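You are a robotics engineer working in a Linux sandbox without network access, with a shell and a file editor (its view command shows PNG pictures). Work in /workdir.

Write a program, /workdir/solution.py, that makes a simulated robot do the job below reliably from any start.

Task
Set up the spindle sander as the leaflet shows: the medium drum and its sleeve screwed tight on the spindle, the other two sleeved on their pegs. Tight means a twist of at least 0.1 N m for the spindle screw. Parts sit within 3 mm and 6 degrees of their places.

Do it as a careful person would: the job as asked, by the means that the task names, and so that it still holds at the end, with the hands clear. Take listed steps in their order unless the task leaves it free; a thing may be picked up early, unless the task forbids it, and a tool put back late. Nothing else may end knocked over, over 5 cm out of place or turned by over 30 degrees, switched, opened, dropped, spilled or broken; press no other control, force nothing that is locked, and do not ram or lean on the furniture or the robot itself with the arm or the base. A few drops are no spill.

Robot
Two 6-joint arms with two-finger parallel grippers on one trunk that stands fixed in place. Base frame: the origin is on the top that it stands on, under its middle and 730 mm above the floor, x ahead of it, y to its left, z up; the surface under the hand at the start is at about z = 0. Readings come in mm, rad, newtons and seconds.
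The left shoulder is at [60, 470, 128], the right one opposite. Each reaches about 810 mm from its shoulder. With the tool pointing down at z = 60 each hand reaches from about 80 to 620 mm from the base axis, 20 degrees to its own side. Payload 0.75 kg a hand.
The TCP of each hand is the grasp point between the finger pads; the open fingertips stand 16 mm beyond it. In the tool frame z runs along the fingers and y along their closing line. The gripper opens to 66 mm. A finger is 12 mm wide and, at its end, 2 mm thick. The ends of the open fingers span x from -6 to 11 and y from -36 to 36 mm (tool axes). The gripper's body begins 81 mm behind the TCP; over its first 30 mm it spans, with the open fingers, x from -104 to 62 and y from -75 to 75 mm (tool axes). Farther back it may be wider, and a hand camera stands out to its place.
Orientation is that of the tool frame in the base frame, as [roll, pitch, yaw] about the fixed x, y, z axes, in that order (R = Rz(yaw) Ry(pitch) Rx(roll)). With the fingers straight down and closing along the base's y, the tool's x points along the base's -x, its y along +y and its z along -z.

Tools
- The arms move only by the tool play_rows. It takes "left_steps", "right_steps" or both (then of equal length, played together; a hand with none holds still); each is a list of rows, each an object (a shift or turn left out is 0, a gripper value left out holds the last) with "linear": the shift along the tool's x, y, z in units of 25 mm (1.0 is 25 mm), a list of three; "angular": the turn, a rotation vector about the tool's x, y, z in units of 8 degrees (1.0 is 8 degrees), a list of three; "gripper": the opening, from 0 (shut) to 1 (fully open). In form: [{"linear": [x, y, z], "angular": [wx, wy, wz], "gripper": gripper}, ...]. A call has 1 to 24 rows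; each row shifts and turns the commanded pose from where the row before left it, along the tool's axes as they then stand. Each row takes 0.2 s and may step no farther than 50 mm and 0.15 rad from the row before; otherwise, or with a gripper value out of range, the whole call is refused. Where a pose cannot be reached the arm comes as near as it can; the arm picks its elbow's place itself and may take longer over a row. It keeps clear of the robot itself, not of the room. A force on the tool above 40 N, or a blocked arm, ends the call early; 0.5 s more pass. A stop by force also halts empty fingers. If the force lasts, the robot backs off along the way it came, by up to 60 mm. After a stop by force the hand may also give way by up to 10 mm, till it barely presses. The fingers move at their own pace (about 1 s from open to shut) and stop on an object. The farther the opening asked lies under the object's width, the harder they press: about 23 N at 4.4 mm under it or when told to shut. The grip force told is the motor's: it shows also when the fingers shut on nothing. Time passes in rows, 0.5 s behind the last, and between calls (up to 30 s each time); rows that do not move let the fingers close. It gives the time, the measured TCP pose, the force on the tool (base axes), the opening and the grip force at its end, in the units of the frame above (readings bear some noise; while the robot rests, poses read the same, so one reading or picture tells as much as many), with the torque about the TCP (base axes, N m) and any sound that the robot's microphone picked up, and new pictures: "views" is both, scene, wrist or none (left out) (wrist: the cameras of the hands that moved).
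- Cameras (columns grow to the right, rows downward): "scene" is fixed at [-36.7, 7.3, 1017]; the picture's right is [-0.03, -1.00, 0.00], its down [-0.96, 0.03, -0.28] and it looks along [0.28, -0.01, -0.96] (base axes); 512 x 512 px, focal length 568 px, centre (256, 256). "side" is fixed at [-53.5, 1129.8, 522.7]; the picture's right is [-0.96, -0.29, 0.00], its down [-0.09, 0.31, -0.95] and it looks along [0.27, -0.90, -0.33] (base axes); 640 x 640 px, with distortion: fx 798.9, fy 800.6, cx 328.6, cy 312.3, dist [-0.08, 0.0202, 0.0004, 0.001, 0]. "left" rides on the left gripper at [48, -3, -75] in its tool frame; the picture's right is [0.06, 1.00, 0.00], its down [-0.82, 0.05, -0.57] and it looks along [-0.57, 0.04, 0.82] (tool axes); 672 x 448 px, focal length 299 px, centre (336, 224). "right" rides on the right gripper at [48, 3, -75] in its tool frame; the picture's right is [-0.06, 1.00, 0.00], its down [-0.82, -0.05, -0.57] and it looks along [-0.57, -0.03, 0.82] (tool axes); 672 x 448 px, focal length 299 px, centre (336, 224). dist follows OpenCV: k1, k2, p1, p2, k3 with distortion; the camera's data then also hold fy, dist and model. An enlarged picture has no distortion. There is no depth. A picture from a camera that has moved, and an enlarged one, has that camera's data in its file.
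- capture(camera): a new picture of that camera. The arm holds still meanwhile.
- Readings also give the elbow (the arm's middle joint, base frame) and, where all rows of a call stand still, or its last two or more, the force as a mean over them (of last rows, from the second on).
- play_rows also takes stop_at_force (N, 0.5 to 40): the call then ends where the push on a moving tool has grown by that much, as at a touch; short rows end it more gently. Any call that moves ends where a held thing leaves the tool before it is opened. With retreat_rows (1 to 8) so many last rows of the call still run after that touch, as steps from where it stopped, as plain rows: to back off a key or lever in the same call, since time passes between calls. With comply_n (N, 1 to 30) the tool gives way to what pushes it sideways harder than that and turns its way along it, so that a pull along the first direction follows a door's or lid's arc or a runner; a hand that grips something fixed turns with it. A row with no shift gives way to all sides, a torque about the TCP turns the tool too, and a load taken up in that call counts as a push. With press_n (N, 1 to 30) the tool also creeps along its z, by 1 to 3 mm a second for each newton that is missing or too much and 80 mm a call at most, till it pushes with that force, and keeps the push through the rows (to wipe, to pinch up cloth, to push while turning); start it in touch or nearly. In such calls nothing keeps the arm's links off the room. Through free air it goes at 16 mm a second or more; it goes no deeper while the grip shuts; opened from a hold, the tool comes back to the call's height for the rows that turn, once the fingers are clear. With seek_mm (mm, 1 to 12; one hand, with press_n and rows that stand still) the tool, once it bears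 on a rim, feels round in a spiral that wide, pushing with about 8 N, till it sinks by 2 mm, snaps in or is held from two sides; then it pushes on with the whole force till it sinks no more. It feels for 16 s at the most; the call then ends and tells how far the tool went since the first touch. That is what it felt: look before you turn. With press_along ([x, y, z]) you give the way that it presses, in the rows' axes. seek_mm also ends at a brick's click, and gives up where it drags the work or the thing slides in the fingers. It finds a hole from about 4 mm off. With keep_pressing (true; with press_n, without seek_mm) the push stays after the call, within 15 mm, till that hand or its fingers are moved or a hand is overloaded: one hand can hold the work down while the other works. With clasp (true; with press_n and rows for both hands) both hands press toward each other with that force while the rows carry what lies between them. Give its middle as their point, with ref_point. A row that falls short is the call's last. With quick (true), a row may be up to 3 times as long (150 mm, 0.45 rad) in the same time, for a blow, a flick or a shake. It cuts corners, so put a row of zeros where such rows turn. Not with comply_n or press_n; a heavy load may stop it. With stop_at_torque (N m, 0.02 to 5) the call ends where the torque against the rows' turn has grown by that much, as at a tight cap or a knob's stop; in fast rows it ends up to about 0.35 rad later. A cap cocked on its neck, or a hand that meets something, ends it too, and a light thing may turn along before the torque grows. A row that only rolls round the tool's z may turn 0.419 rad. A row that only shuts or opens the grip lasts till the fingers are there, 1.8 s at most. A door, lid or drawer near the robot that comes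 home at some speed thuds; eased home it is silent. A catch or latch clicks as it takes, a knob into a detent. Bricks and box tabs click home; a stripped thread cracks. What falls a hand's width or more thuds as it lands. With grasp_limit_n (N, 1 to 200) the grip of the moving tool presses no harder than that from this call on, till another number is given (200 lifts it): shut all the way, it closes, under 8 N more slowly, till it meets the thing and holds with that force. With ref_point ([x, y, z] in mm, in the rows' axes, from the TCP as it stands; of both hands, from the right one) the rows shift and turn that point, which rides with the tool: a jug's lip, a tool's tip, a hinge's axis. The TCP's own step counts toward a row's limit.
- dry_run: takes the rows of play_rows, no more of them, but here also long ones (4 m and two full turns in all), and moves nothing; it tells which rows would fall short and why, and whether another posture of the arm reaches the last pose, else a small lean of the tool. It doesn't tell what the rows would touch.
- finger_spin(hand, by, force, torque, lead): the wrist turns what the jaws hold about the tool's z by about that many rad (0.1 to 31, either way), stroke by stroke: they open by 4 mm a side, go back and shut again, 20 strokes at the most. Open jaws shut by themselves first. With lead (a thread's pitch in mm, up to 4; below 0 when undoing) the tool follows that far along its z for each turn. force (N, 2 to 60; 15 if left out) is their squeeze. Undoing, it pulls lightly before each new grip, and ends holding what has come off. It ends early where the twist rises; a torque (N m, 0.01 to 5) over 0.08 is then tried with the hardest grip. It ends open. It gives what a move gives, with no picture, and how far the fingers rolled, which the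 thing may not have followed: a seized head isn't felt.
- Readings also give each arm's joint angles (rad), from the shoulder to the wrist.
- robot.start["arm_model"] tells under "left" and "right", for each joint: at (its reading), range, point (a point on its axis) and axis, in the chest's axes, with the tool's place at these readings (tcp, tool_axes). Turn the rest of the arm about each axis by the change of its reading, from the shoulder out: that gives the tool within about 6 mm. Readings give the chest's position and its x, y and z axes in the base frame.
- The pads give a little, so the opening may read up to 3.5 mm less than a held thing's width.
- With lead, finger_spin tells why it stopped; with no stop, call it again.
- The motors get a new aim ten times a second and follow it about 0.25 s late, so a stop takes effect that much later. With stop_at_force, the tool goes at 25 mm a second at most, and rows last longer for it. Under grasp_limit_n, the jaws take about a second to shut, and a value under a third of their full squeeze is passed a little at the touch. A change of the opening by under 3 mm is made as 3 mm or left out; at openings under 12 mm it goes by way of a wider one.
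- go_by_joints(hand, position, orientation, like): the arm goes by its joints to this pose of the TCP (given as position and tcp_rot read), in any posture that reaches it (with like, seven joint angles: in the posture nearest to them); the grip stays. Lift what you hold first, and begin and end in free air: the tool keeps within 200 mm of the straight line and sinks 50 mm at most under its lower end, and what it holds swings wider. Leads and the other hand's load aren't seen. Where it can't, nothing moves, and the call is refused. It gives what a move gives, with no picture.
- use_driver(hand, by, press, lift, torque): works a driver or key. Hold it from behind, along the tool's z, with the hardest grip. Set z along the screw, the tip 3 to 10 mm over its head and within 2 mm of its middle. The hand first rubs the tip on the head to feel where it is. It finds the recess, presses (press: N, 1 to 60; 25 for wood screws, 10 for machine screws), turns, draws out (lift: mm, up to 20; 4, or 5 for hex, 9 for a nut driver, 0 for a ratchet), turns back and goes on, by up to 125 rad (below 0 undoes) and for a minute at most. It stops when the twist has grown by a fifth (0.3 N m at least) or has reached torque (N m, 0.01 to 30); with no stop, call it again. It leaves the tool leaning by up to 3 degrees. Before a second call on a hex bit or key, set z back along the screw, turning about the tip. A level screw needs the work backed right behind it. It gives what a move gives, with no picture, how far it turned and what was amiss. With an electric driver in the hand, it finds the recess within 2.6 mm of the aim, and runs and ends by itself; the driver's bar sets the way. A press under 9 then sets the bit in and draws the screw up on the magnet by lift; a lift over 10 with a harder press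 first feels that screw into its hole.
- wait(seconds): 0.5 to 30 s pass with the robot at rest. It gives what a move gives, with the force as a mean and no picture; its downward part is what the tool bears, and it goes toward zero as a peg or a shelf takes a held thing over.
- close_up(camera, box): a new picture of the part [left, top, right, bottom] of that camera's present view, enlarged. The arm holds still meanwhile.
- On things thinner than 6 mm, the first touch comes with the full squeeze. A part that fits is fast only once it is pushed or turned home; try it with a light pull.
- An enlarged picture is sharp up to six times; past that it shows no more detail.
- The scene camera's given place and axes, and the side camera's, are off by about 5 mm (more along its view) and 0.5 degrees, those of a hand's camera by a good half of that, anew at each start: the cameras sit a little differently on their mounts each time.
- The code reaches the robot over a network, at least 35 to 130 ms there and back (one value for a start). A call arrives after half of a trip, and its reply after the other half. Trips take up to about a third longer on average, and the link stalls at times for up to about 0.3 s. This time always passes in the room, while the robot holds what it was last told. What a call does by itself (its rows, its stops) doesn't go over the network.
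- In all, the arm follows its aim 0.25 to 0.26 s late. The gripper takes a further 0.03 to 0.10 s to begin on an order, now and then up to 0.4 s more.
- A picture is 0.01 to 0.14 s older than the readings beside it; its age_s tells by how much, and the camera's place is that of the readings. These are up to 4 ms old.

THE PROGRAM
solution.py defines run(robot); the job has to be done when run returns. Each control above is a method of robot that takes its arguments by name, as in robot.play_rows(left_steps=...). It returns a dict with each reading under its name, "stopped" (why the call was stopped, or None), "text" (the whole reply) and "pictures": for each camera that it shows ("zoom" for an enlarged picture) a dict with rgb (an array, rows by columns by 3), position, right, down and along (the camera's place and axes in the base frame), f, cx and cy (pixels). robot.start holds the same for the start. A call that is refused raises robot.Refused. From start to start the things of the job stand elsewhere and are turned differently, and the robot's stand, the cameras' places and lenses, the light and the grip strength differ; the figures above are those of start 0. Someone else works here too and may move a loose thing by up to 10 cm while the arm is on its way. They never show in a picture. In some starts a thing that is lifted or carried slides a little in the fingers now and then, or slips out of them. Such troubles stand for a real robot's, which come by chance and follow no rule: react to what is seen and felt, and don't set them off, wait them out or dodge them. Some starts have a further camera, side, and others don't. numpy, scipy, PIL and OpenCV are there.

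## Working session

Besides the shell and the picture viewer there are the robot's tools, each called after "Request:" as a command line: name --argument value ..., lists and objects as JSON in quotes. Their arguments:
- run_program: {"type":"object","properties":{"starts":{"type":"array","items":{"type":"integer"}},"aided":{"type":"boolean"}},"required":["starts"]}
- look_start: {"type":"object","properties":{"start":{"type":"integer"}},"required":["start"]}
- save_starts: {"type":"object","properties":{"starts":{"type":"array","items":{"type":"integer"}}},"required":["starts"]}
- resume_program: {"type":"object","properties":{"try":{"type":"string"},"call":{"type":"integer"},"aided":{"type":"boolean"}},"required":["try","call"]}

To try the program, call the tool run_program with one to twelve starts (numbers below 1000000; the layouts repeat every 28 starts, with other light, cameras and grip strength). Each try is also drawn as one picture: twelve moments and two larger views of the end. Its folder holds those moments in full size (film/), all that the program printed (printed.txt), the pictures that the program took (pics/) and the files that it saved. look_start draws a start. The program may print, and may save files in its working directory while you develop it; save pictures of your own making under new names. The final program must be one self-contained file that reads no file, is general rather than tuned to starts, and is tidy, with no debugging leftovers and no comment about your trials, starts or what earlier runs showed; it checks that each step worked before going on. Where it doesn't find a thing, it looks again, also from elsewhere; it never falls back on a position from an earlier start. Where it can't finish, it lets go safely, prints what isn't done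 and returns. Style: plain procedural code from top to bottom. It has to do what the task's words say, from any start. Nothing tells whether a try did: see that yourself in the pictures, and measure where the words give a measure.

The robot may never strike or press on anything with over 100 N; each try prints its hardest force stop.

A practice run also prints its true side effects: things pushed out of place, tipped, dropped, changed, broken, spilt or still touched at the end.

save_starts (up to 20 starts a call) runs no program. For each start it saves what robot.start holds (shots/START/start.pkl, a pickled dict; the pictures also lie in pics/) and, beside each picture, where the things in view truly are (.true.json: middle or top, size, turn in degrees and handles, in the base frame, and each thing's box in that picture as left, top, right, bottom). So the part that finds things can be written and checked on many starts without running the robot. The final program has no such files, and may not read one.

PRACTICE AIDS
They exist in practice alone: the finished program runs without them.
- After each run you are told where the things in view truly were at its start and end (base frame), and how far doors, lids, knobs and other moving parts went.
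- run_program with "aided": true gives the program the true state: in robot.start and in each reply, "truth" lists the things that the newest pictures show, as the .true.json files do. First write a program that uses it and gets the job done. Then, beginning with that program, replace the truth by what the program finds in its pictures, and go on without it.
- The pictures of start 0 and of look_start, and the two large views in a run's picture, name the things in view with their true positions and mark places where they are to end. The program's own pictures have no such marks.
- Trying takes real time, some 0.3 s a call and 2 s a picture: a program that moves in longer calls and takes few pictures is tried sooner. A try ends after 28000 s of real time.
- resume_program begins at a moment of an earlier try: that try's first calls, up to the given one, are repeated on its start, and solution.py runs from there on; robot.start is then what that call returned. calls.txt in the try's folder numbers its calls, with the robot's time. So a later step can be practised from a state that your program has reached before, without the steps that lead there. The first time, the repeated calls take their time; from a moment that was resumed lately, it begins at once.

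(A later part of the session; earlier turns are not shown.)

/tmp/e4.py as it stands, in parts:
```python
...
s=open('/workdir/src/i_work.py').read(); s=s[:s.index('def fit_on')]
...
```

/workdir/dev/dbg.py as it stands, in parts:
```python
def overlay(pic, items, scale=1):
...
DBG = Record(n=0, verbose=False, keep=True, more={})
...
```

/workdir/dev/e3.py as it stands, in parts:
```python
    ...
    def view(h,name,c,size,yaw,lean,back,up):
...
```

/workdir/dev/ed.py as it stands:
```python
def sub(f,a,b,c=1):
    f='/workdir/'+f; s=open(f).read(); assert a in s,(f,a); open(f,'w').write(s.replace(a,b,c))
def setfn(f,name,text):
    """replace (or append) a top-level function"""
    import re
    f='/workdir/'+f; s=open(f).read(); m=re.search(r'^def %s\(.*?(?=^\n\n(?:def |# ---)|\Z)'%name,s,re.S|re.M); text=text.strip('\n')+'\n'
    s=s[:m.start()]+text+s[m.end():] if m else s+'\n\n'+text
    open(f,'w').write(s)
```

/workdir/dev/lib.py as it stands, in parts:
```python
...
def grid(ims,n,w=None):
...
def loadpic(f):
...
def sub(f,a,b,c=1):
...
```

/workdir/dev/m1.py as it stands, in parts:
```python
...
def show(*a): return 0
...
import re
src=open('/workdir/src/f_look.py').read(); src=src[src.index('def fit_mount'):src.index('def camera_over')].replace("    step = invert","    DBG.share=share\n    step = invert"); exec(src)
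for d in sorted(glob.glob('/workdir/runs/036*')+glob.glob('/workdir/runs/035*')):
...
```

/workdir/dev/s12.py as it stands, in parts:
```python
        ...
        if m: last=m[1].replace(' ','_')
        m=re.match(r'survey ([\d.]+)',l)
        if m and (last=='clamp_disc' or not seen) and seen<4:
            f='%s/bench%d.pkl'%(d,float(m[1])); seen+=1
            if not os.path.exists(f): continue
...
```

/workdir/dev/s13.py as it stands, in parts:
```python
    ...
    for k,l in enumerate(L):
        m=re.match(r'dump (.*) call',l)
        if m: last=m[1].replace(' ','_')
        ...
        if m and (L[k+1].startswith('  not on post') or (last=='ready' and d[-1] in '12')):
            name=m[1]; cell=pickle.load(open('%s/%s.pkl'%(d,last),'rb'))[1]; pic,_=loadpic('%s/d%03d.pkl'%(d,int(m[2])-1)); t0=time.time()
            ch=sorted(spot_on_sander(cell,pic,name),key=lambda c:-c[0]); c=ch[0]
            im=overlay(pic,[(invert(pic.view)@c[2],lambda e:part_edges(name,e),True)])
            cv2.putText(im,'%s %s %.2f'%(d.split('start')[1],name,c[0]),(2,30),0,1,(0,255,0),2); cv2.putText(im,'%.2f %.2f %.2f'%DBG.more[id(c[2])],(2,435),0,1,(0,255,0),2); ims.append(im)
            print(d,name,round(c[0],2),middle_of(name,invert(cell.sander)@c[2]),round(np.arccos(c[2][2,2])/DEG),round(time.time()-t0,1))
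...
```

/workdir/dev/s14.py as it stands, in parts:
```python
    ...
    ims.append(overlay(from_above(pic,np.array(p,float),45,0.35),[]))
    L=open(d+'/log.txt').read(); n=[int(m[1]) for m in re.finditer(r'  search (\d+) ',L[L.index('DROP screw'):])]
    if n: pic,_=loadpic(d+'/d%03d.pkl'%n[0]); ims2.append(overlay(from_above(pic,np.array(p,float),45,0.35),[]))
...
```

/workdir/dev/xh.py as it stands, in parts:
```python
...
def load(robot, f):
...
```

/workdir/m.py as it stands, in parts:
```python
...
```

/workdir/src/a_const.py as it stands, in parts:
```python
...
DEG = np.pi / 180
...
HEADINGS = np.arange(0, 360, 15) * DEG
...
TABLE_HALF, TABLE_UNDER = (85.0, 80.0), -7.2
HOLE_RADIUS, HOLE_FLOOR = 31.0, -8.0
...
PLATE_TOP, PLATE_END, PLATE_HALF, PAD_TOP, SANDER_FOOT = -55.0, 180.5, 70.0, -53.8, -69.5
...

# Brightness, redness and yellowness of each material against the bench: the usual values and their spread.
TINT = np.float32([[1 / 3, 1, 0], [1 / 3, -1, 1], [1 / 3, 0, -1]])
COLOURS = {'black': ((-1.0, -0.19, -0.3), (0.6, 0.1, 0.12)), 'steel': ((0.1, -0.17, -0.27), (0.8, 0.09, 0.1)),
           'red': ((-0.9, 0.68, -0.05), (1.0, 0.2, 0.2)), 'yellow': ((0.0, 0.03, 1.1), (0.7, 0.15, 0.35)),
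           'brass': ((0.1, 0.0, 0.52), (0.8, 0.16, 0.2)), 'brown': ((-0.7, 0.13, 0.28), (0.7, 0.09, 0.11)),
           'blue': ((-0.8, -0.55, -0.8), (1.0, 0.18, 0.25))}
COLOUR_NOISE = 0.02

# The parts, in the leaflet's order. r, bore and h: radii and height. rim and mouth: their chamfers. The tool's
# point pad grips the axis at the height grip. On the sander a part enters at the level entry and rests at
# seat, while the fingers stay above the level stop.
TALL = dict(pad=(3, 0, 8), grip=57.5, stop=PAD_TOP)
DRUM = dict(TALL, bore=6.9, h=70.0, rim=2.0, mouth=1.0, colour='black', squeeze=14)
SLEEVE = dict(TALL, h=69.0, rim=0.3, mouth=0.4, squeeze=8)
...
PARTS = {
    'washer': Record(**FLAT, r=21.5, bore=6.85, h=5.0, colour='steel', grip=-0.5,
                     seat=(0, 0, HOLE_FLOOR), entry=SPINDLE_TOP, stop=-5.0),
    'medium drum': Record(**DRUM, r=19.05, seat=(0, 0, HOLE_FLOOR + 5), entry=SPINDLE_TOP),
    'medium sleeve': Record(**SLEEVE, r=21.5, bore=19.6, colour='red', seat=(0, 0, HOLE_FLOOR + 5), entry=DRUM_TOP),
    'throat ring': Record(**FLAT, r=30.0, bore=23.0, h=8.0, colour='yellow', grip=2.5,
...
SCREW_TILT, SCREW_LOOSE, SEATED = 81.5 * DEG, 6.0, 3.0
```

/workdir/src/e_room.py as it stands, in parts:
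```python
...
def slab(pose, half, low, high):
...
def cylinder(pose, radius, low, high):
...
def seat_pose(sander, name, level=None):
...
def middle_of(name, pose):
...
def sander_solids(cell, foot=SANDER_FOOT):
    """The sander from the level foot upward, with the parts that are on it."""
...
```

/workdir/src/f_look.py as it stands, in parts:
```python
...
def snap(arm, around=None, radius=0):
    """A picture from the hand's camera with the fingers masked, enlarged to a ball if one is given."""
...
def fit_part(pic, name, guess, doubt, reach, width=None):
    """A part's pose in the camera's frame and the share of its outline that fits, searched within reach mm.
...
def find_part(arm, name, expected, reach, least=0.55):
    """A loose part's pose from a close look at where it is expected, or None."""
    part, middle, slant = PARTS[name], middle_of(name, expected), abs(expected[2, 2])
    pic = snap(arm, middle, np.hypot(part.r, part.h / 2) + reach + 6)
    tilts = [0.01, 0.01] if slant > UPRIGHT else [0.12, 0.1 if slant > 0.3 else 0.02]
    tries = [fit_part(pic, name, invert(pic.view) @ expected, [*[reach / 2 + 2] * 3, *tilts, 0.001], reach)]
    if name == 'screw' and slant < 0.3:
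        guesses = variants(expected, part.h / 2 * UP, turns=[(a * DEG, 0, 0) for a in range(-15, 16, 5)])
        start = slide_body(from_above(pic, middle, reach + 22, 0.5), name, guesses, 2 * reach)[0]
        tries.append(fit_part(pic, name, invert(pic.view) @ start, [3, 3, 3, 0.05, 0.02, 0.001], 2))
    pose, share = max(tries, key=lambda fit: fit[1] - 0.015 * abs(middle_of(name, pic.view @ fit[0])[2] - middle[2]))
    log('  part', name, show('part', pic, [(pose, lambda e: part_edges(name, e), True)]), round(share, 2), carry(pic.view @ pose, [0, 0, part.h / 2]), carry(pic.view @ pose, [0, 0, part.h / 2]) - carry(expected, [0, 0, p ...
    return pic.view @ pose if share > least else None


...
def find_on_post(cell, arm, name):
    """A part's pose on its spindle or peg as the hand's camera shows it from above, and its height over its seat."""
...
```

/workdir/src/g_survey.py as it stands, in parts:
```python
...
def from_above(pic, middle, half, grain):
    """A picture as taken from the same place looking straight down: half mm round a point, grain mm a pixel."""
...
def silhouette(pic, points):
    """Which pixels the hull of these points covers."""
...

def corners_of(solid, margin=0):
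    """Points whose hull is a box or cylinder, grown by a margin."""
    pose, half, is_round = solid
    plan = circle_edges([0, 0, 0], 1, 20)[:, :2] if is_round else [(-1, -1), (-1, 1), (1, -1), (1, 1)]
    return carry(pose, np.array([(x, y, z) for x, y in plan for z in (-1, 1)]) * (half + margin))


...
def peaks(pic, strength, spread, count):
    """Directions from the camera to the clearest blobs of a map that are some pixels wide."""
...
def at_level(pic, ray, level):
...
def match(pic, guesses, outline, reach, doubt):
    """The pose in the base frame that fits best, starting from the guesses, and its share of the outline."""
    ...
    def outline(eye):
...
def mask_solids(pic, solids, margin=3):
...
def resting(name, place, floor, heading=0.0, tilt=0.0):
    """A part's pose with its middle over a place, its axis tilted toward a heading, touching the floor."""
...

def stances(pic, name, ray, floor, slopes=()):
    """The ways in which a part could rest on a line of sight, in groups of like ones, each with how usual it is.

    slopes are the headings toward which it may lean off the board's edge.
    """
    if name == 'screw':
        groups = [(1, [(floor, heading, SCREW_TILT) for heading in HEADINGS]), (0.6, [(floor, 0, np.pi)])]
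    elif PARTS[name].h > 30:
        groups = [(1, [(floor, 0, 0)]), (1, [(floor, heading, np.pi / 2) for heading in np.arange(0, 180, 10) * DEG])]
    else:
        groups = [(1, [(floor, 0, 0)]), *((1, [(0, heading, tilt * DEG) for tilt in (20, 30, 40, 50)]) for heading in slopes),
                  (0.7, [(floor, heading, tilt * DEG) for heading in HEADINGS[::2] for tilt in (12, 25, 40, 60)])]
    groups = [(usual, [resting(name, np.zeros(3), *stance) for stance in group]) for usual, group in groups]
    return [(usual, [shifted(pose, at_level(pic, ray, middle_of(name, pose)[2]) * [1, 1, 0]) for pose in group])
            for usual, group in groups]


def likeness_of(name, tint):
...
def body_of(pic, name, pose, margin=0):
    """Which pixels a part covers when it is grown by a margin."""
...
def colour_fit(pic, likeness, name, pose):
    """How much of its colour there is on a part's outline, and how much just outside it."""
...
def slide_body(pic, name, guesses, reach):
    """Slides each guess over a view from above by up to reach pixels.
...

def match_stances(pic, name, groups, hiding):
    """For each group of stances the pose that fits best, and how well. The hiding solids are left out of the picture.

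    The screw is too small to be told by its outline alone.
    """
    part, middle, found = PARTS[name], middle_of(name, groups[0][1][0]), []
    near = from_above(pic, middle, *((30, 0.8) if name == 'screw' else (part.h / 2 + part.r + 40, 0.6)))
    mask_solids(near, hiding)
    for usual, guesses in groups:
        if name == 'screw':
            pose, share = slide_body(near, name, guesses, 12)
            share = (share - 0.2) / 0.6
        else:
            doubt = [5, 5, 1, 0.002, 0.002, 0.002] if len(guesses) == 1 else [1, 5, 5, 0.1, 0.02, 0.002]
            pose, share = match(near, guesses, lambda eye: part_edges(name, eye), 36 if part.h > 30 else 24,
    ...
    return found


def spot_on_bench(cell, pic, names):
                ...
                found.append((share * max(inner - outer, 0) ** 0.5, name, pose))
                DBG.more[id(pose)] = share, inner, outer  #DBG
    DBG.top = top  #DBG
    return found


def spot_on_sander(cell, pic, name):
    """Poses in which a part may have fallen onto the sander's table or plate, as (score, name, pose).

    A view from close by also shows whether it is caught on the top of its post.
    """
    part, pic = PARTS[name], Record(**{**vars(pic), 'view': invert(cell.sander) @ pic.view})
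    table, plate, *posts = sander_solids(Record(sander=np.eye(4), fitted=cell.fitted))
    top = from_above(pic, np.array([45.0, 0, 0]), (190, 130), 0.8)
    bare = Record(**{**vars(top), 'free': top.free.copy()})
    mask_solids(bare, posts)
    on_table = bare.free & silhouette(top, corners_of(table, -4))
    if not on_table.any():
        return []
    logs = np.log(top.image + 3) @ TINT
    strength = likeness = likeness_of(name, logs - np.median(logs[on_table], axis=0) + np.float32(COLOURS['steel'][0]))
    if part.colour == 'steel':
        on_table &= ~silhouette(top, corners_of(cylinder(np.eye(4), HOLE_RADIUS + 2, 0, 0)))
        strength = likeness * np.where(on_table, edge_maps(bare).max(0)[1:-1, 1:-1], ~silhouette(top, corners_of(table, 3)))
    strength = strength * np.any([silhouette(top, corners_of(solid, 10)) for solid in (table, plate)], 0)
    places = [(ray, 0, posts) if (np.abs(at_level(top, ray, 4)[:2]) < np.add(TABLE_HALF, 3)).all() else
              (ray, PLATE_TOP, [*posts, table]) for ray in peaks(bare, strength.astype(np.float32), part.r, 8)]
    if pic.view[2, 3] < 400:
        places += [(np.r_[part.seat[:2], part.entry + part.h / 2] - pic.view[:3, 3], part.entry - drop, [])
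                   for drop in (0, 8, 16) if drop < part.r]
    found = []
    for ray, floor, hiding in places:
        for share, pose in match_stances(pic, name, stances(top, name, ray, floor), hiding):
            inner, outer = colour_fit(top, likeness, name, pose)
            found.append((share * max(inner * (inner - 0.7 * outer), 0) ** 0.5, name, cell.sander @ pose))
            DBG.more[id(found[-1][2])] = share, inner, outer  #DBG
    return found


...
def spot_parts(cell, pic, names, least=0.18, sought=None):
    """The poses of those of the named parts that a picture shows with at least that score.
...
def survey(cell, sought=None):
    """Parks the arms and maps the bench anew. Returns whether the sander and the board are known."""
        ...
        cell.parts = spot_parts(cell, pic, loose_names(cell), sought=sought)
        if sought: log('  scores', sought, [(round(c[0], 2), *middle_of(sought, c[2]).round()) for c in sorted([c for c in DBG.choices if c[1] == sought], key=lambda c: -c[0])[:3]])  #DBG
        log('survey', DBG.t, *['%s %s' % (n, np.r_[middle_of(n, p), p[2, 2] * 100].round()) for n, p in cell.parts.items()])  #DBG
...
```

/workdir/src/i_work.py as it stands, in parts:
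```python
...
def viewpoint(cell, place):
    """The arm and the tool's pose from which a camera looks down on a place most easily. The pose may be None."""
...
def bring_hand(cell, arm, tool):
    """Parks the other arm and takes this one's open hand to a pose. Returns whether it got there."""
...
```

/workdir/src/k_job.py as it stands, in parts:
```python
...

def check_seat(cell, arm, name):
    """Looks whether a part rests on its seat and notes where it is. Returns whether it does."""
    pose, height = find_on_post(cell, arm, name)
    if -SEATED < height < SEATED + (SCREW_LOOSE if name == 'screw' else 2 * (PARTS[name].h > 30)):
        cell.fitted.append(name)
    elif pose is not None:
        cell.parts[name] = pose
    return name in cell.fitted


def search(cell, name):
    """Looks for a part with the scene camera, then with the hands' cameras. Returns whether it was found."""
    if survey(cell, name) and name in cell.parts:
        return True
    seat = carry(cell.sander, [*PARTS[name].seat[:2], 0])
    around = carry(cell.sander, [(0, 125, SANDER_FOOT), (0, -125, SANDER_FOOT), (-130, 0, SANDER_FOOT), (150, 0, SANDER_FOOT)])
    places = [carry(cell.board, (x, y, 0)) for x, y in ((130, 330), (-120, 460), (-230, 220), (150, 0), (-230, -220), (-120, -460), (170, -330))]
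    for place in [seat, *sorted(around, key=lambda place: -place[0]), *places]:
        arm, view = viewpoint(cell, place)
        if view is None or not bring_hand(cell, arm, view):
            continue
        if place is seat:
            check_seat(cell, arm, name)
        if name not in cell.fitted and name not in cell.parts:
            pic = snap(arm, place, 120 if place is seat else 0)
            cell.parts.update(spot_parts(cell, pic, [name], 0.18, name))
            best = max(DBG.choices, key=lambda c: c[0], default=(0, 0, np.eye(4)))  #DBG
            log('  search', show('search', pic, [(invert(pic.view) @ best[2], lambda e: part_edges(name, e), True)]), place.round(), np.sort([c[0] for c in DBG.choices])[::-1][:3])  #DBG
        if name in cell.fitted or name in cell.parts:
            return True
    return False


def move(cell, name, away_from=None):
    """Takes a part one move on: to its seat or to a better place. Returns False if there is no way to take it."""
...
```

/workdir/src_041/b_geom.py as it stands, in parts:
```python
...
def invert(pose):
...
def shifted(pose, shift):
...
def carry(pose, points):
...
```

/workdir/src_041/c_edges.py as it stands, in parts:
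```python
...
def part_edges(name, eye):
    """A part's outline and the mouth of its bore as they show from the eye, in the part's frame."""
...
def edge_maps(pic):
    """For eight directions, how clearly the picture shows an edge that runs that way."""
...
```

View /workdir/v/m.png

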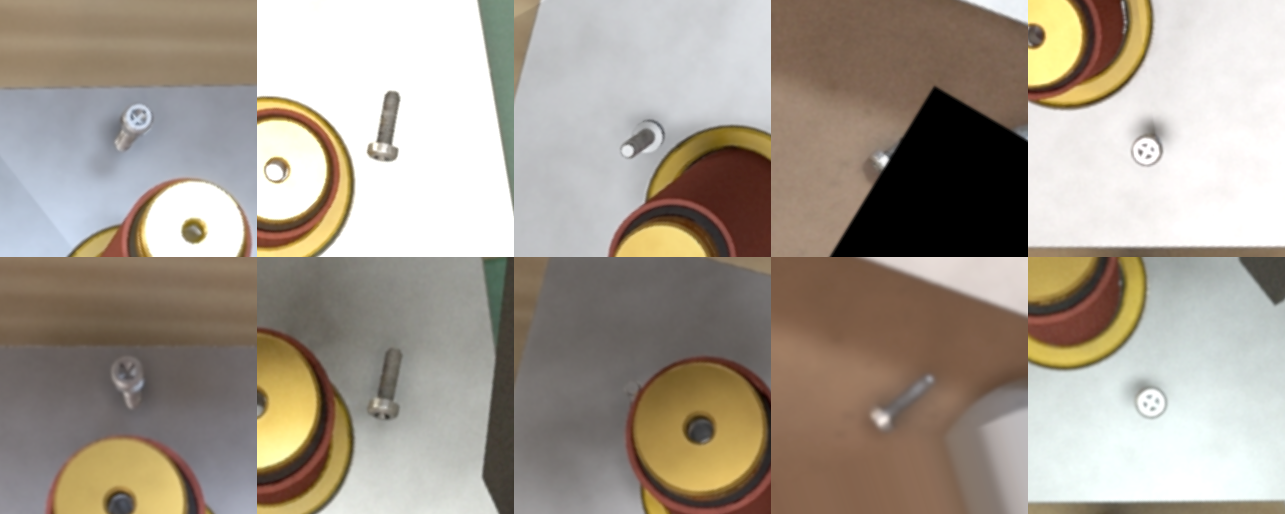

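```bash
cd /workdir && f() { ./lgq "$@" | sed 's/np.float64//g; s/\.0)/)/g; s/(\([-0-9.]*\))/\1/g' | grep -v "  width\|  held\|^put" | cut -c1-118; }; f 045_start140 "medium drum 0" "medium sleeve" | sed -n '7,60p'; echo; f 045_start144 "throat ring 0" "" | sed -n '7,34p'
```

```text
REFUSE -0.22248509179705983
DROP medium drum 54.6 243.0
===== medium drum 1 247.2
  scores medium drum [(0.24, 187, -256, 31), (0.2, np.float
plan medium drum 11.5 right -45 255.6 
  part medium drum 25 0.34 [ 191.21 -147.87   33.56] [2.82 1.34 2.3 ] [0.93 0.36 0.02] [0.34]
  over 26 [0.1  0.09 0.09]
===== medium drum 2 274.6
  scores medium drum [(0.25, 187, -256, 31), (0.17, np.floa
  post medium drum 28 0.15 [-0.37  1.9   0.49] [0.15 0.15 0.19 0.18 0.18] [ 0.5  3.5  6.1  8.5 12. ]
  not on post True
  search 29 [279.   8.  81.] [0.18 0.15 0.15]
  search 30 [404.   9.  11.] [0.1  0.08 0.05]
  search 31 [ 280. -142.   12.] [0.21 0.17 0.17]
no plan medium drum
  part medium drum 32 0.31 [ 171.37 -266.08   13.54] [ 4.44 10.76 -5.48] [-0.88  0.47 -0.  ] [0.31]
  over 33 [0.22 0.17]
===== medium drum 3 336.8
  scores medium drum [(0.26, 187, -256, 31), (0.17, np.floa
  post medium drum 35 0.15 [-0.36  1.57  0.49] [0.15 0.13 0.19 0.2  0.18] [ 0.5  3.5  6.2  9.  12.2]
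  not on post True
  search 36 [279.   8.  81.] [0.2  0.17 0.17]
plan medium drum 6.2 left -45 364.4 
  part medium drum 37 0.17 [344.71  -9.04  93.61] [  5.37 -16.3   -6.47] [0.23 0.97 0.  ] [0.17]
  over 38 [0.08 0.07 0.06]
===== medium drum 4 374.4
  scores medium drum [(0.22, 187, -256, 31), (0.16, np.floa
  post medium drum 40 0.19 [-0.46  1.52  0.52] [0.19 0.17 0.18 0.16 0.18] [ 0.5  3.1  6.2  9.2 12.8]
  not on post True
  search 41 [279.   8.  81.] [0.16 0.12 0.11]
  search 42 [404.   9.  11.] [0.08 0.05 0.03]
  search 43 [ 280. -142.   12.] [0.17 0.15 0.14]
  search 44 [279. 138.  11.] [0.04 0.03 0.03]
  search 45 [154.   8.  12.] [0.16 0.1  0.03]
  search 46 [445. 297.  12.] [0.05 0.03 0.02]
  search 47 [193. 423.  12.] [0.28 0.2  0.17]
plan medium drum 4.0 right 8 456.3 
  part medium drum 48 0.41 [ 168.76 -154.25   42.99] [8.07 2.99 7.99] [-0. -0.  1.] [0.41]
  over 49 [0.24 0.12]
===== medium drum 5 470.2
  scores medium drum [(0.25, 187, -256, 31), (0.16, np.floa
  post medium drum 51 0.18 [-0.49  1.69  0.62] [0.18 0.18 0.2  0.16 0.2 ] [ 0.6  2.7  6.   9.3 11.6]
  not on post True
  search 52 [279.   8.  81.] [0.21 0.13 0.12]
plan medium drum 2.9 left 15 502.1 
  part medium drum 53 0.25 [291.36  -0.51 177.4 ] [-6.78  1.02  6.94] [0.01 0.01 1.  ] [0.25]
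  over 54 [0.16 0.15 0.14]
===== medium drum 6 507.8
  scores medium drum [(0.25, 187, -256, 31), (0.16, np.floa
  post medium drum 56 0.19 [-0.56  1.68  1.3 ] [0.19 0.19 0.16 0.15 0.16] [ 1.3  3.1  6.1  9.1 12.1]
  not on post True
  search 57 [279.   8.  81.] [0.12 0.1  0.09]
  search 58 [404.   9.  11.] [0.08 0.07 0.05]
  search 59 [ 280. -142.   12.] [0.19 0.14 0.12]

DROP throat ring 2.1 484.9
===== throat ring 1 489.7
  scores throat ring [(0.05, 199, -26, 108), (0.03, np.floa
  post throat ring 57 0.55 [-1.4   0.18 58.5 ] [0.38 0.31 0.33 0.28 0.28] [ 0.1  2.7  6.   8.7 12.7]
plan throat ring 3.5 right 0 515.3 
  part throat ring 58 0.55 [198.31 -12.89 140.27] [ 0.1  -0.31  5.55] [-0.03  0.    1.  ] [0.55]
  over 59 [0.32 0.23 0.22]
plan throat ring 3.5 right 0 518.4 
  part throat ring 60 0.61 [197.47 -12.14 141.59] [-0.13  0.6  -0.39] [-0.03  0.    1.  ] [0.61]
  over 61 [0.28 0.27 0.21]
  part throat ring 62 0.52 [198.1  -12.23 144.14] [0.5  0.51 2.16] [-0.03  0.    1.  ] [0.52]
shun right
===== throat ring 2 538.7
plan throat ring 3.5 right 0 538.7 
  part throat ring 63 0.57 [197.95 -12.48 141.54] [ 0.61 -0.43 -0.42] [-0.04  0.    1.  ] [0.57]
  over 64 [0.3  0.28 0.25]
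  part throat ring 65 0.54 [198.51 -12.43 144.02] [ 1.17 -0.38  2.06] [-0.03  0.    1.  ] [0.54]
shun right
===== throat ring 3 553.8
plan throat ring 3.6 right 0 553.8 
  part throat ring 66 0.4 [196.83 -11.7  137.89] [-0.68  0.81 -4.29] [-0.03 -0.    1.  ] [0.4]
  over 67 [0.19 0.11 0.11]
===== throat ring 4 561.7
  scores throat ring [(0.05, 199, -26, 108), (0.03, np.floa
  post throat ring 69 0.62 [-1.67 -0.36 58.19] [0.21 0.18 0.35 0.39 0.36] [ 0.2  3.1  5.5  9.  12.7]
plan throat ring 3.5 right 0 595.6 
  part throat ring 70 0.51 [197.47 -12.57 141.13] [-0.18  0.05  7.06] [-0.03 -0.    1.  ] [0.51]
  over 71 [0.17 0.15 0.14]
```

```bash
cd /workdir && grep "^survey" runs/045_start140/log.txt | sed -n '3,4p;12,13p' | cut -c1-330; ./lgq 045_start140 "medium drum 9" "medium sleeve" | head -8 | cut -c1-120; a=runs/045_start140; b=runs/045_start144; python3 m.py 4 336 $a/d026*.jpg $a/d029*.jpg $a/d030*.jpg $a/d031*.jpg $b/d057*.jpg $b/d059*.jpg $b/d060*.jpg $b/d062*.jpg; cp v/m.png v/m1.png; python3 - <<'EOF'
exec(open('/workdir/dev/lib.py').read())
f=sorted(glob.glob('runs/045_start140/bench2[45]*.pkl'))[0]; pic,_=loadpic(f)
a=cv2.imread('v/m1.png')[...,::-1]; b=overlay(from_above(pic,np.array([290.,-60,40]),(200,400),1.0),[])
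grid([a,b],1)
EOF
```

```text
survey 180.8 medium sleeve [308. 323.  46. 100.] small sleeve [ 293. -228.   47.  100.] large drum [ 180. -249.   46.  100.] throat ring [346. 239.  26. 100.] medium drum [423. -25.  47. 100.] large sleeve [ 415. -248.   46.  100.] small drum [ 164. -151.   47.  100.] clamp disc [ 266. -318.   17.  100.] screw [264. 267.  17.  1
survey 255.6 medium sleeve [308. 323.  46. 100.] small sleeve [ 293. -228.   47.  100.] large drum [ 180. -249.   46.  100.] throat ring [346. 239.  26. 100.] large sleeve [ 415. -248.   46.  100.] small drum [ 164. -151.   47.  100.] clamp disc [ 266. -318.   17.  100.] screw [264. 267.  17.  15.] medium drum [ 188. -149.   31.
survey 796.4 medium sleeve [308. 323.  46. 100.] small sleeve [ 293. -228.   47.  100.] large drum [ 180. -249.   46.  100.] throat ring [346. 239.  26. 100.] large sleeve [ 415. -248.   46.  100.] small drum [ 164. -151.   47.  100.] clamp disc [ 266. -318.   17.  100.] screw [264. 267.  17.  15.]
survey 869.8 small sleeve [ 293. -228.   47.  100.] large drum [ 180. -249.   46.  100.] medium sleeve [291. -59. 102.  -1.] throat ring [346. 239.  26. 100.] large sleeve [ 415. -248.   46.  100.] small drum [ 164. -151.   47.  100.] clamp disc [ 266. -318.   17.  100.] screw [264. 267.  17.  15.]
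===== medium drum 9 781.5
  scores medium drum [(np.float64(0.24), np.float64(187.0), np.float64(-256.0), np.float64(31.0)), (np.float64(0.12), np
  post medium drum 88 0.78 [-0.41 -0.35 -0.06] [0.78 0.78 0.44 0.35 0.2 ] [-0.1  0.2  6.4  8.4 12.7]
dump medium drum call 387
```

View /workdir/v/m.png

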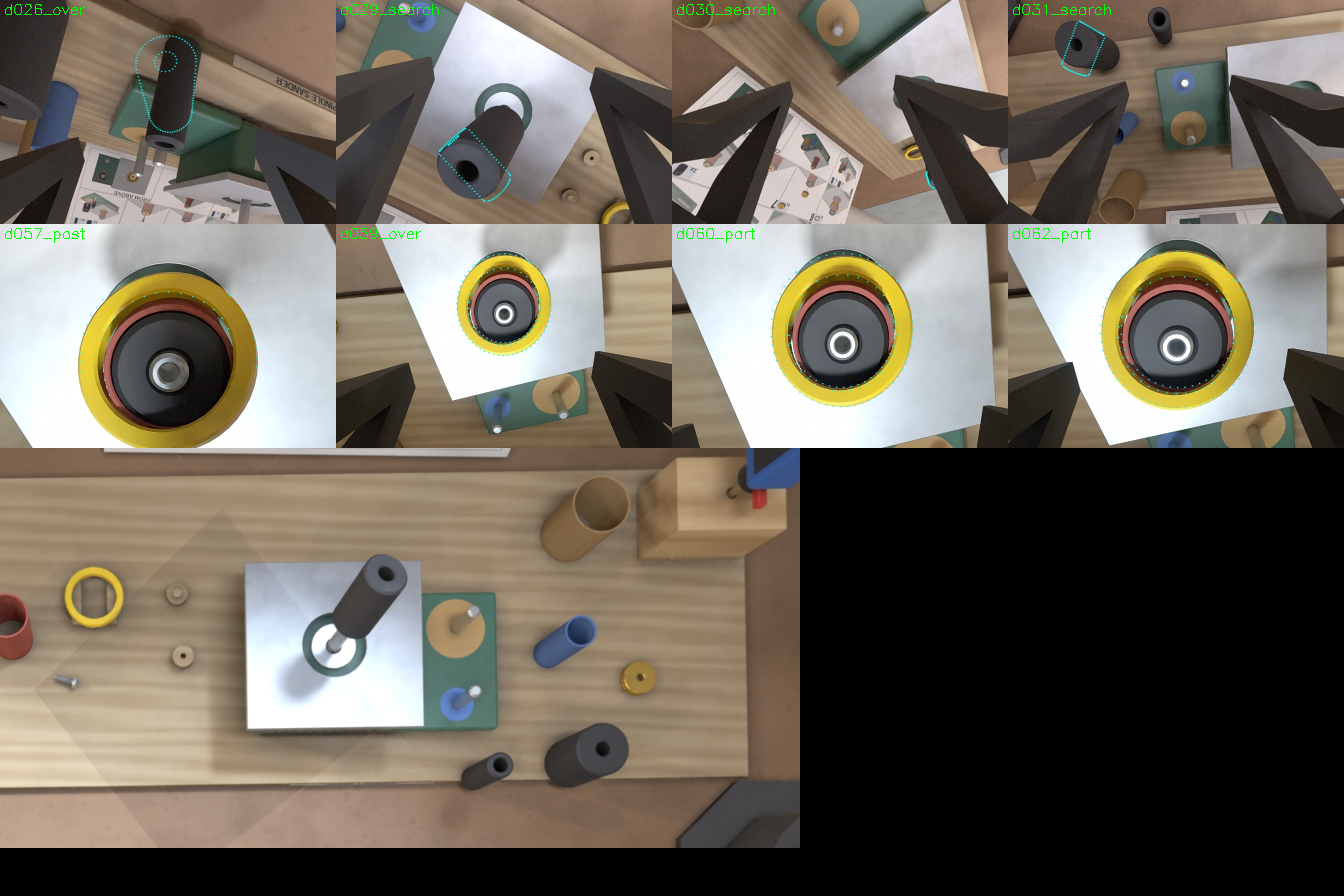

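```bash
cd /workdir && cat > /tmp/e7.py <<'EOF'
exec(open('/workdir/dev/ed.py').read())
setfn('src/g_survey.py','stances','''
def stances(pic, name, ray, floor, slopes=()):
    """The ways in which a part could rest on a line of sight, in groups of like ones, each with how usual it is.

    slopes are the headings toward which it may lean off the board's edge.
    """
    if name == 'screw':
        groups = [(1, [(floor, h, SCREW_TILT) for h in HEADINGS]), (0.7, [(floor, 0, 0)]), (0.7, [(floor, 0, np.pi)])]
    elif PARTS[name].h > 30:
        groups = [(1, [(floor, 0, 0)]), (1, [(floor, h * DEG, np.pi / 2) for h in range(0, 180, 10)])]
    else:
        groups = [(1, [(floor, 0, 0)]), *((1, [(0, h, tilt * DEG) for tilt in (20, 30, 40, 50)]) for h in slopes),
                  (0.7, [(floor, h, tilt * DEG) for h in HEADINGS[::2] for tilt in (12, 25, 40, 60)])]
    groups = [(usual, [resting(name, np.zeros(3), *stance) for stance in group]) for usual, group in groups]
    return [(usual, [shifted(pose, at_level(pic, ray, middle_of(name, pose)[2]) * [1, 1, 0]) for pose in group])
            for usual, group in groups]
''')
setfn('src/g_survey.py','match_stances','''
def match_stances(pic, name, groups, hiding, by_body):
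    """For each group of stances how well it fits and the best pose, told by the part's body or by its outline.

    The hiding solids are left out of the picture.
    """
    part, middle, found = PARTS[name], middle_of(name, groups[0][1][0]), []
    size = (30, 0.8 if by_body else 0.35) if name == 'screw' else (part.h / 2 + part.r + 40, 0.6)
    near = from_above(pic, middle, *size)
    mask_solids(near, hiding)
    for usual, guesses in groups:
        if by_body:
            pose, share = slide_body(near, name, guesses, 12)
            found.append((usual * (share - 0.2) / 0.6, pose))
            continue
        doubt = UPRIGHT_DOUBT if len(guesses) == 1 else LYING_DOUBT if usual == 1 else LEANING_DOUBT
        pose, share = match(near, guesses, lambda eye: part_edges(name, eye), 36 if part.h > 30 else 24, doubt)
        body = body_of(near, name, pose)
        found.append((usual * share * min(1.5 * (body & near.free).sum() / (body.sum() + 1), 1), pose))
    return found
''')
sub('src/a_const.py',"COLOUR_NOISE = 0.02\n","""COLOUR_NOISE = 0.02

# The leeway that a part's pose has while it is matched to a picture, by how it rests.
UPRIGHT_DOUBT = [5, 5, 1, 0.002, 0.002, 0.002]
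LYING_DOUBT = [1, 5, 5, 0.1, 0.02, 0.002]
LEANING_DOUBT = [3, 3, 3, 0.15, 0.15, 0.002]
""")
sub('src/g_survey.py',"match_stances(pic, name, groups, hiding):\n                inner","match_stances(pic, name, groups, hiding, name == 'screw'):\n                inner")
setfn('src/g_survey.py','spot_on_sander','''
def spot_on_sander(cell, pic, name):
    """Poses in which a part may have fallen onto the sander's table, plate or posts, as (score, name, pose)."""
    part, pic = PARTS[name], Record(**{**vars(pic), 'view': invert(cell.sander) @ pic.view})
    table, plate, *posts = sander_solids(Record(sander=np.eye(4), fitted=cell.fitted))
    top = from_above(pic, np.array([45.0, 0, 0]), (190, 130), 0.8)
    table_top = corners_of(slab(np.eye(4), np.subtract(TABLE_HALF, 2.5), 0, 0))
    bare, around = within(top, table_top), within(top, np.vstack([corners_of(table, 10), corners_of(plate, 10)]))
    mask_solids(bare, [*posts, cylinder(np.eye(4), HOLE_RADIUS, 0, 0)])
    mask_solids(around, [*posts, table] if part.colour == 'steel' else posts)
    if not bare.free.any():
        return []
    logs = np.log(top.image + 3) @ TINT
    tint = logs - np.median(logs[bare.free], axis=0) + np.float32(COLOURS['steel'][0])
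    tint[..., 0] = np.clip(tint[..., 0] + 0.4, -1, 0.4)
    likeness, found = likeness_of(name, tint), []
    places = [(ray, 0, posts) if (np.abs(at_level(top, ray, 4)[:2]) < np.add(TABLE_HALF, 3)).all() else
              (ray, PLATE_TOP, [*posts, table]) for ray in peaks(around, likeness, part.r, 6)]
    places += [(np.r_[part.seat[:2], part.entry - drop + part.h / 2] - pic.view[:3, 3], part.entry - drop, [])
               for drop in (0, 10, 20) if drop < part.r]
    for ray, floor, hiding in places:
        for share, pose in match_stances(pic, name, stances(top, name, ray, floor), hiding, name == 'screw'):
            inner, outer = colour_fit(top, likeness, name, pose)
            found.append((share * max(inner * (inner - outer), 0) ** 0.5, pose))
            DBG.more[id(pose)] = share, inner, outer  #DBG
    if part.colour == 'steel':
        for ray in peaks(bare, edge_maps(bare).max(0)[1:-1, 1:-1], part.r, 5):
            matches = match_stances(within(pic, table_top), name, stances(top, name, ray, 0), posts, False)
            found += [(share - 0.15, pose) for share, pose in matches]
    DBG.info = [DBG.more.get(id(p), (s, 0, 0)) for s, p in found]; DBG.more.clear()  #DBG
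    return [(score, name, cell.sander @ pose) for score, pose in found]
''')
sub('src/g_survey.py',"def corners_of(",'''def within(pic, points):
    """A picture in which only what lies in front of the hull of these points counts."""
    return Record(**{**vars(pic), 'free': pic.free & silhouette(pic, points), 'maps': None})


def corners_of(''')
sub('src/g_survey.py',"""                DBG.more[id(pose)] = share, inner, outer  #DBG
    DBG.top""","    DBG.top")
EOF
python3 /tmp/e7.py; cat > dev/s15.py <<'EOF'
exec(open('/workdir/dev/lib.py').read())
import re,os,time
def log(*a): pass
ims=[]
for d in sorted(glob.glob(sys.argv[1])):
    last='ready'; pend=[None,None]
    for l in open(d+'/log.txt'):
        m=re.match(r'dump (.*) call',l)
        if m: last=m[1].replace(' ','_'); pend=[None,None]
        m=re.match(r'DROP (.*?) \d',l)
        if m: pend=[m[1],m[1]]
        m=re.match(r'survey ([\d.]+)',l); m2=re.match(r'  search (\d+)',l)
        k=0 if m else 1 if m2 else None
        if k is None or not pend[k]: continue
        name=pend[k]; pend[k]=None; cell=pickle.load(open('%s/%s.pkl'%(d,last),'rb'))[1]
        if m: pic,_=loadpic('%s/bench%d.pkl'%(d,float(m[1]))); pic.view=shifted(pic.view,cell.scene_shift)
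        else: pic,_=loadpic('%s/d%03d.pkl'%(d,int(m2[1])))
        ch=spot_on_sander(cell,pic,name); o=np.argsort([-c[0] for c in ch]); c=ch[o[0]]
        nxt=next((ch[i][0] for i in o if np.linalg.norm(middle_of(name,ch[i][2])-middle_of(name,c[2]))>30),0)
        near=from_above(pic,middle_of(name,c[2]),60,0.7); im=overlay(near,[(invert(near.view)@c[2],lambda e:part_edges(name,e),True)])
        cv2.putText(im,'%s %s %.2f/%.2f'%(d.split('start')[1],'SH'[k]+name[:2],c[0],nxt),(2,12),0,.42,(0,160,0)); cv2.putText(im,'%.2f %.2f %.2f'%DBG.info[o[0]]+' z%d'%middle_of(name,invert(cell.sander)@c[2])[2],(2,166),0,.42,(0,160,0)); ims.append(im)
grid(ims,8)
EOF
python3 dev/s15.py 'runs/045*'
```

```text
(no output)
```

View /workdir/v/m.png

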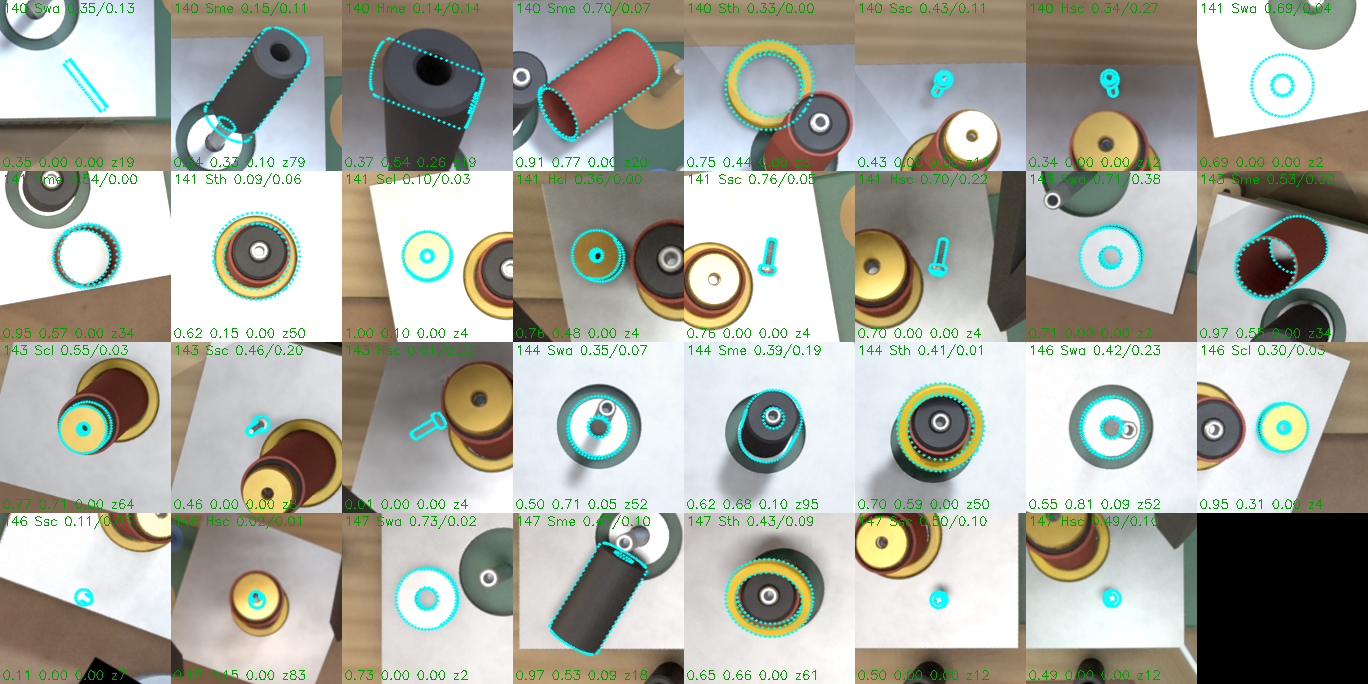

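```bash
cd /workdir && cat > /tmp/e8.py <<'EOF'
exec(open('/workdir/dev/ed.py').read())
sub('src/g_survey.py',"""        groups = [(1, [(floor, 0, 0)]), (1, [(floor, h * DEG, np.pi / 2) for h in range(0, 180, 10)])]
""","""        groups = [(1, [(floor, 0, 0)]), (1, [(floor, h * DEG, np.pi / 2) for h in range(0, 180, 10)]),
                  (0.7, [(floor, h, tilt * DEG) for h in HEADINGS[::3] for tilt in (6, 13)])]
""")
sub('src/g_survey.py',"""    if part.colour == 'steel':
        for ray in peaks(bare, edge_maps(bare).max(0)[1:-1, 1:-1], part.r, 5):
            matches = match_stances(within(pic, table_top), name, stances(top, name, ray, 0), posts, False)
            found += [(share - 0.15, pose) for share, pose in matches]
""","""    for ray in peaks(bare, edge_maps(bare).max(0)[1:-1, 1:-1], part.r, 5):
        matches = match_stances(within(pic, table_top), name, stances(top, name, ray, 0), posts, False)
        found += [(share - 0.2, pose) for share, pose in matches]
""")
sub('src/g_survey.py',"""    mask_solids(around, [*posts, table] if part.colour == 'steel' else posts)
""","""    mask_solids(around, [*posts, table] if part.colour == 'steel' else posts)
""")
sub('src/f_look.py',"""    pose, share = max(tries, key=lambda fit:""","""    if slant > 0.3 and tries[0][1] < 0.75:
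        pose, share = fit_part(pic, name, tries[0][0], [3, 3, 3, 0.3, 0.3, 0.001], 5)
        tries += [(pose, share)] * int(share > tries[0][1] + 0.1)
    pose, share = max(tries, key=lambda fit:""")
setfn('src/k_job.py','check_seat','''
def check_seat(cell, arm, name):
    """Looks whether a part rests on its seat and notes where it is. Returns whether it does."""
    pose, height = find_on_post(cell, arm, name)
    if -SEATED < height < SEATED + (SCREW_LOOSE if name == 'screw' else 2 * (PARTS[name].h > 30)):
        cell.fitted.append(name)
        cell.parts.pop(name, None)
    elif pose is not None:
        cell.parts.setdefault(name, pose)
    return name in cell.fitted
''')
setfn('src/k_job.py','search','''
def search(cell, name):
    """Looks for a part with the scene camera, then with the hands' cameras. Returns whether it was found."""
    survey(cell, name)
    if name in cell.parts:
        offset = middle_of(name, invert(seat_pose(cell.sander, name)) @ cell.parts[name])
        if np.hypot(*offset[:2]) > 25:
            return True
    seat = carry(cell.sander, [*PARTS[name].seat[:2], 0])
    beside = sorted(carry(cell.sander, [(x, y, SANDER_FOOT) for x, y in BESIDE_SANDER]), key=lambda place: -place[0])
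    for place in [seat, *beside, *carry(cell.board, [(x, y, 0) for x, y in ROUND_BOARD])]:
        arm, view = viewpoint(cell, place)
        if view is not None and bring_hand(cell, arm, view):
            if place is seat and check_seat(cell, arm, name):
                return True
            if name not in cell.parts:
                pic = snap(arm, place, 120 if place is seat else 0)
                cell.parts.update(spot_parts(cell, pic, [name], 0.22, name))
                best = max(DBG.choices, key=lambda c: c[0], default=(0, 0, np.eye(4)))  #DBG
                log('  search', show('search', pic, [(invert(pic.view) @ best[2], lambda e: part_edges(name, e), True)]), place.round(), np.sort([c[0] for c in DBG.choices])[::-1][:3])  #DBG
        if name in cell.parts:
            return True
    return False
''')
sub('src/a_const.py',"""
# Brightness, redness""","""
# Where the hands look for a lost part, in the sander's frame and in the board's.
BESIDE_SANDER = ((0, 125), (0, -125), (-130, 0), (150, 0))
ROUND_BOARD = ((130, 330), (-120, 460), (-230, 220), (150, 0), (-230, -220), (-120, -460), (170, -330))

# Brightness, redness""")
sub('src/g_survey.py',"[(round(c[0], 2), *middle_of(sought, c[2]).round()) for c in","*[np.r_[c[0] * 100, middle_of(sought, c[2]), c[2][2, 2] * 100].round() for c in")
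EOF
python3 /tmp/e8.py; python3 dev/s15.py 'runs/045*'; cat > dev/p7.py <<'EOF'
exec(open('/workdir/dev/lib.py').read())
for n in (58,60,62,63,66):
    pic,(pose,)=loadpic('runs/045_start144/d%03d.pkl'%n); p,s=fit_part(pic,'throat ring',pose,[3,3,3,.3,.3,.001],5); print(round(s,2),middle_of('throat ring',pic.view@p),(pic.view@p)[:3,2])
EOF
python3 dev/p7.py
```

```text
0.96 [196.62 -12.91 142.06] [-0.48 -0.09  0.87]
0.95 [196.87 -12.27 141.17] [-0.48 -0.09  0.87]
0.63 [197.72 -11.6  143.61] [-0.16  0.19  0.97]
0.93 [197.   -12.63 141.67] [-0.48 -0.09  0.87]
0.35 [197.99 -12.48 140.09] [-0.33 -0.03  0.94]
```

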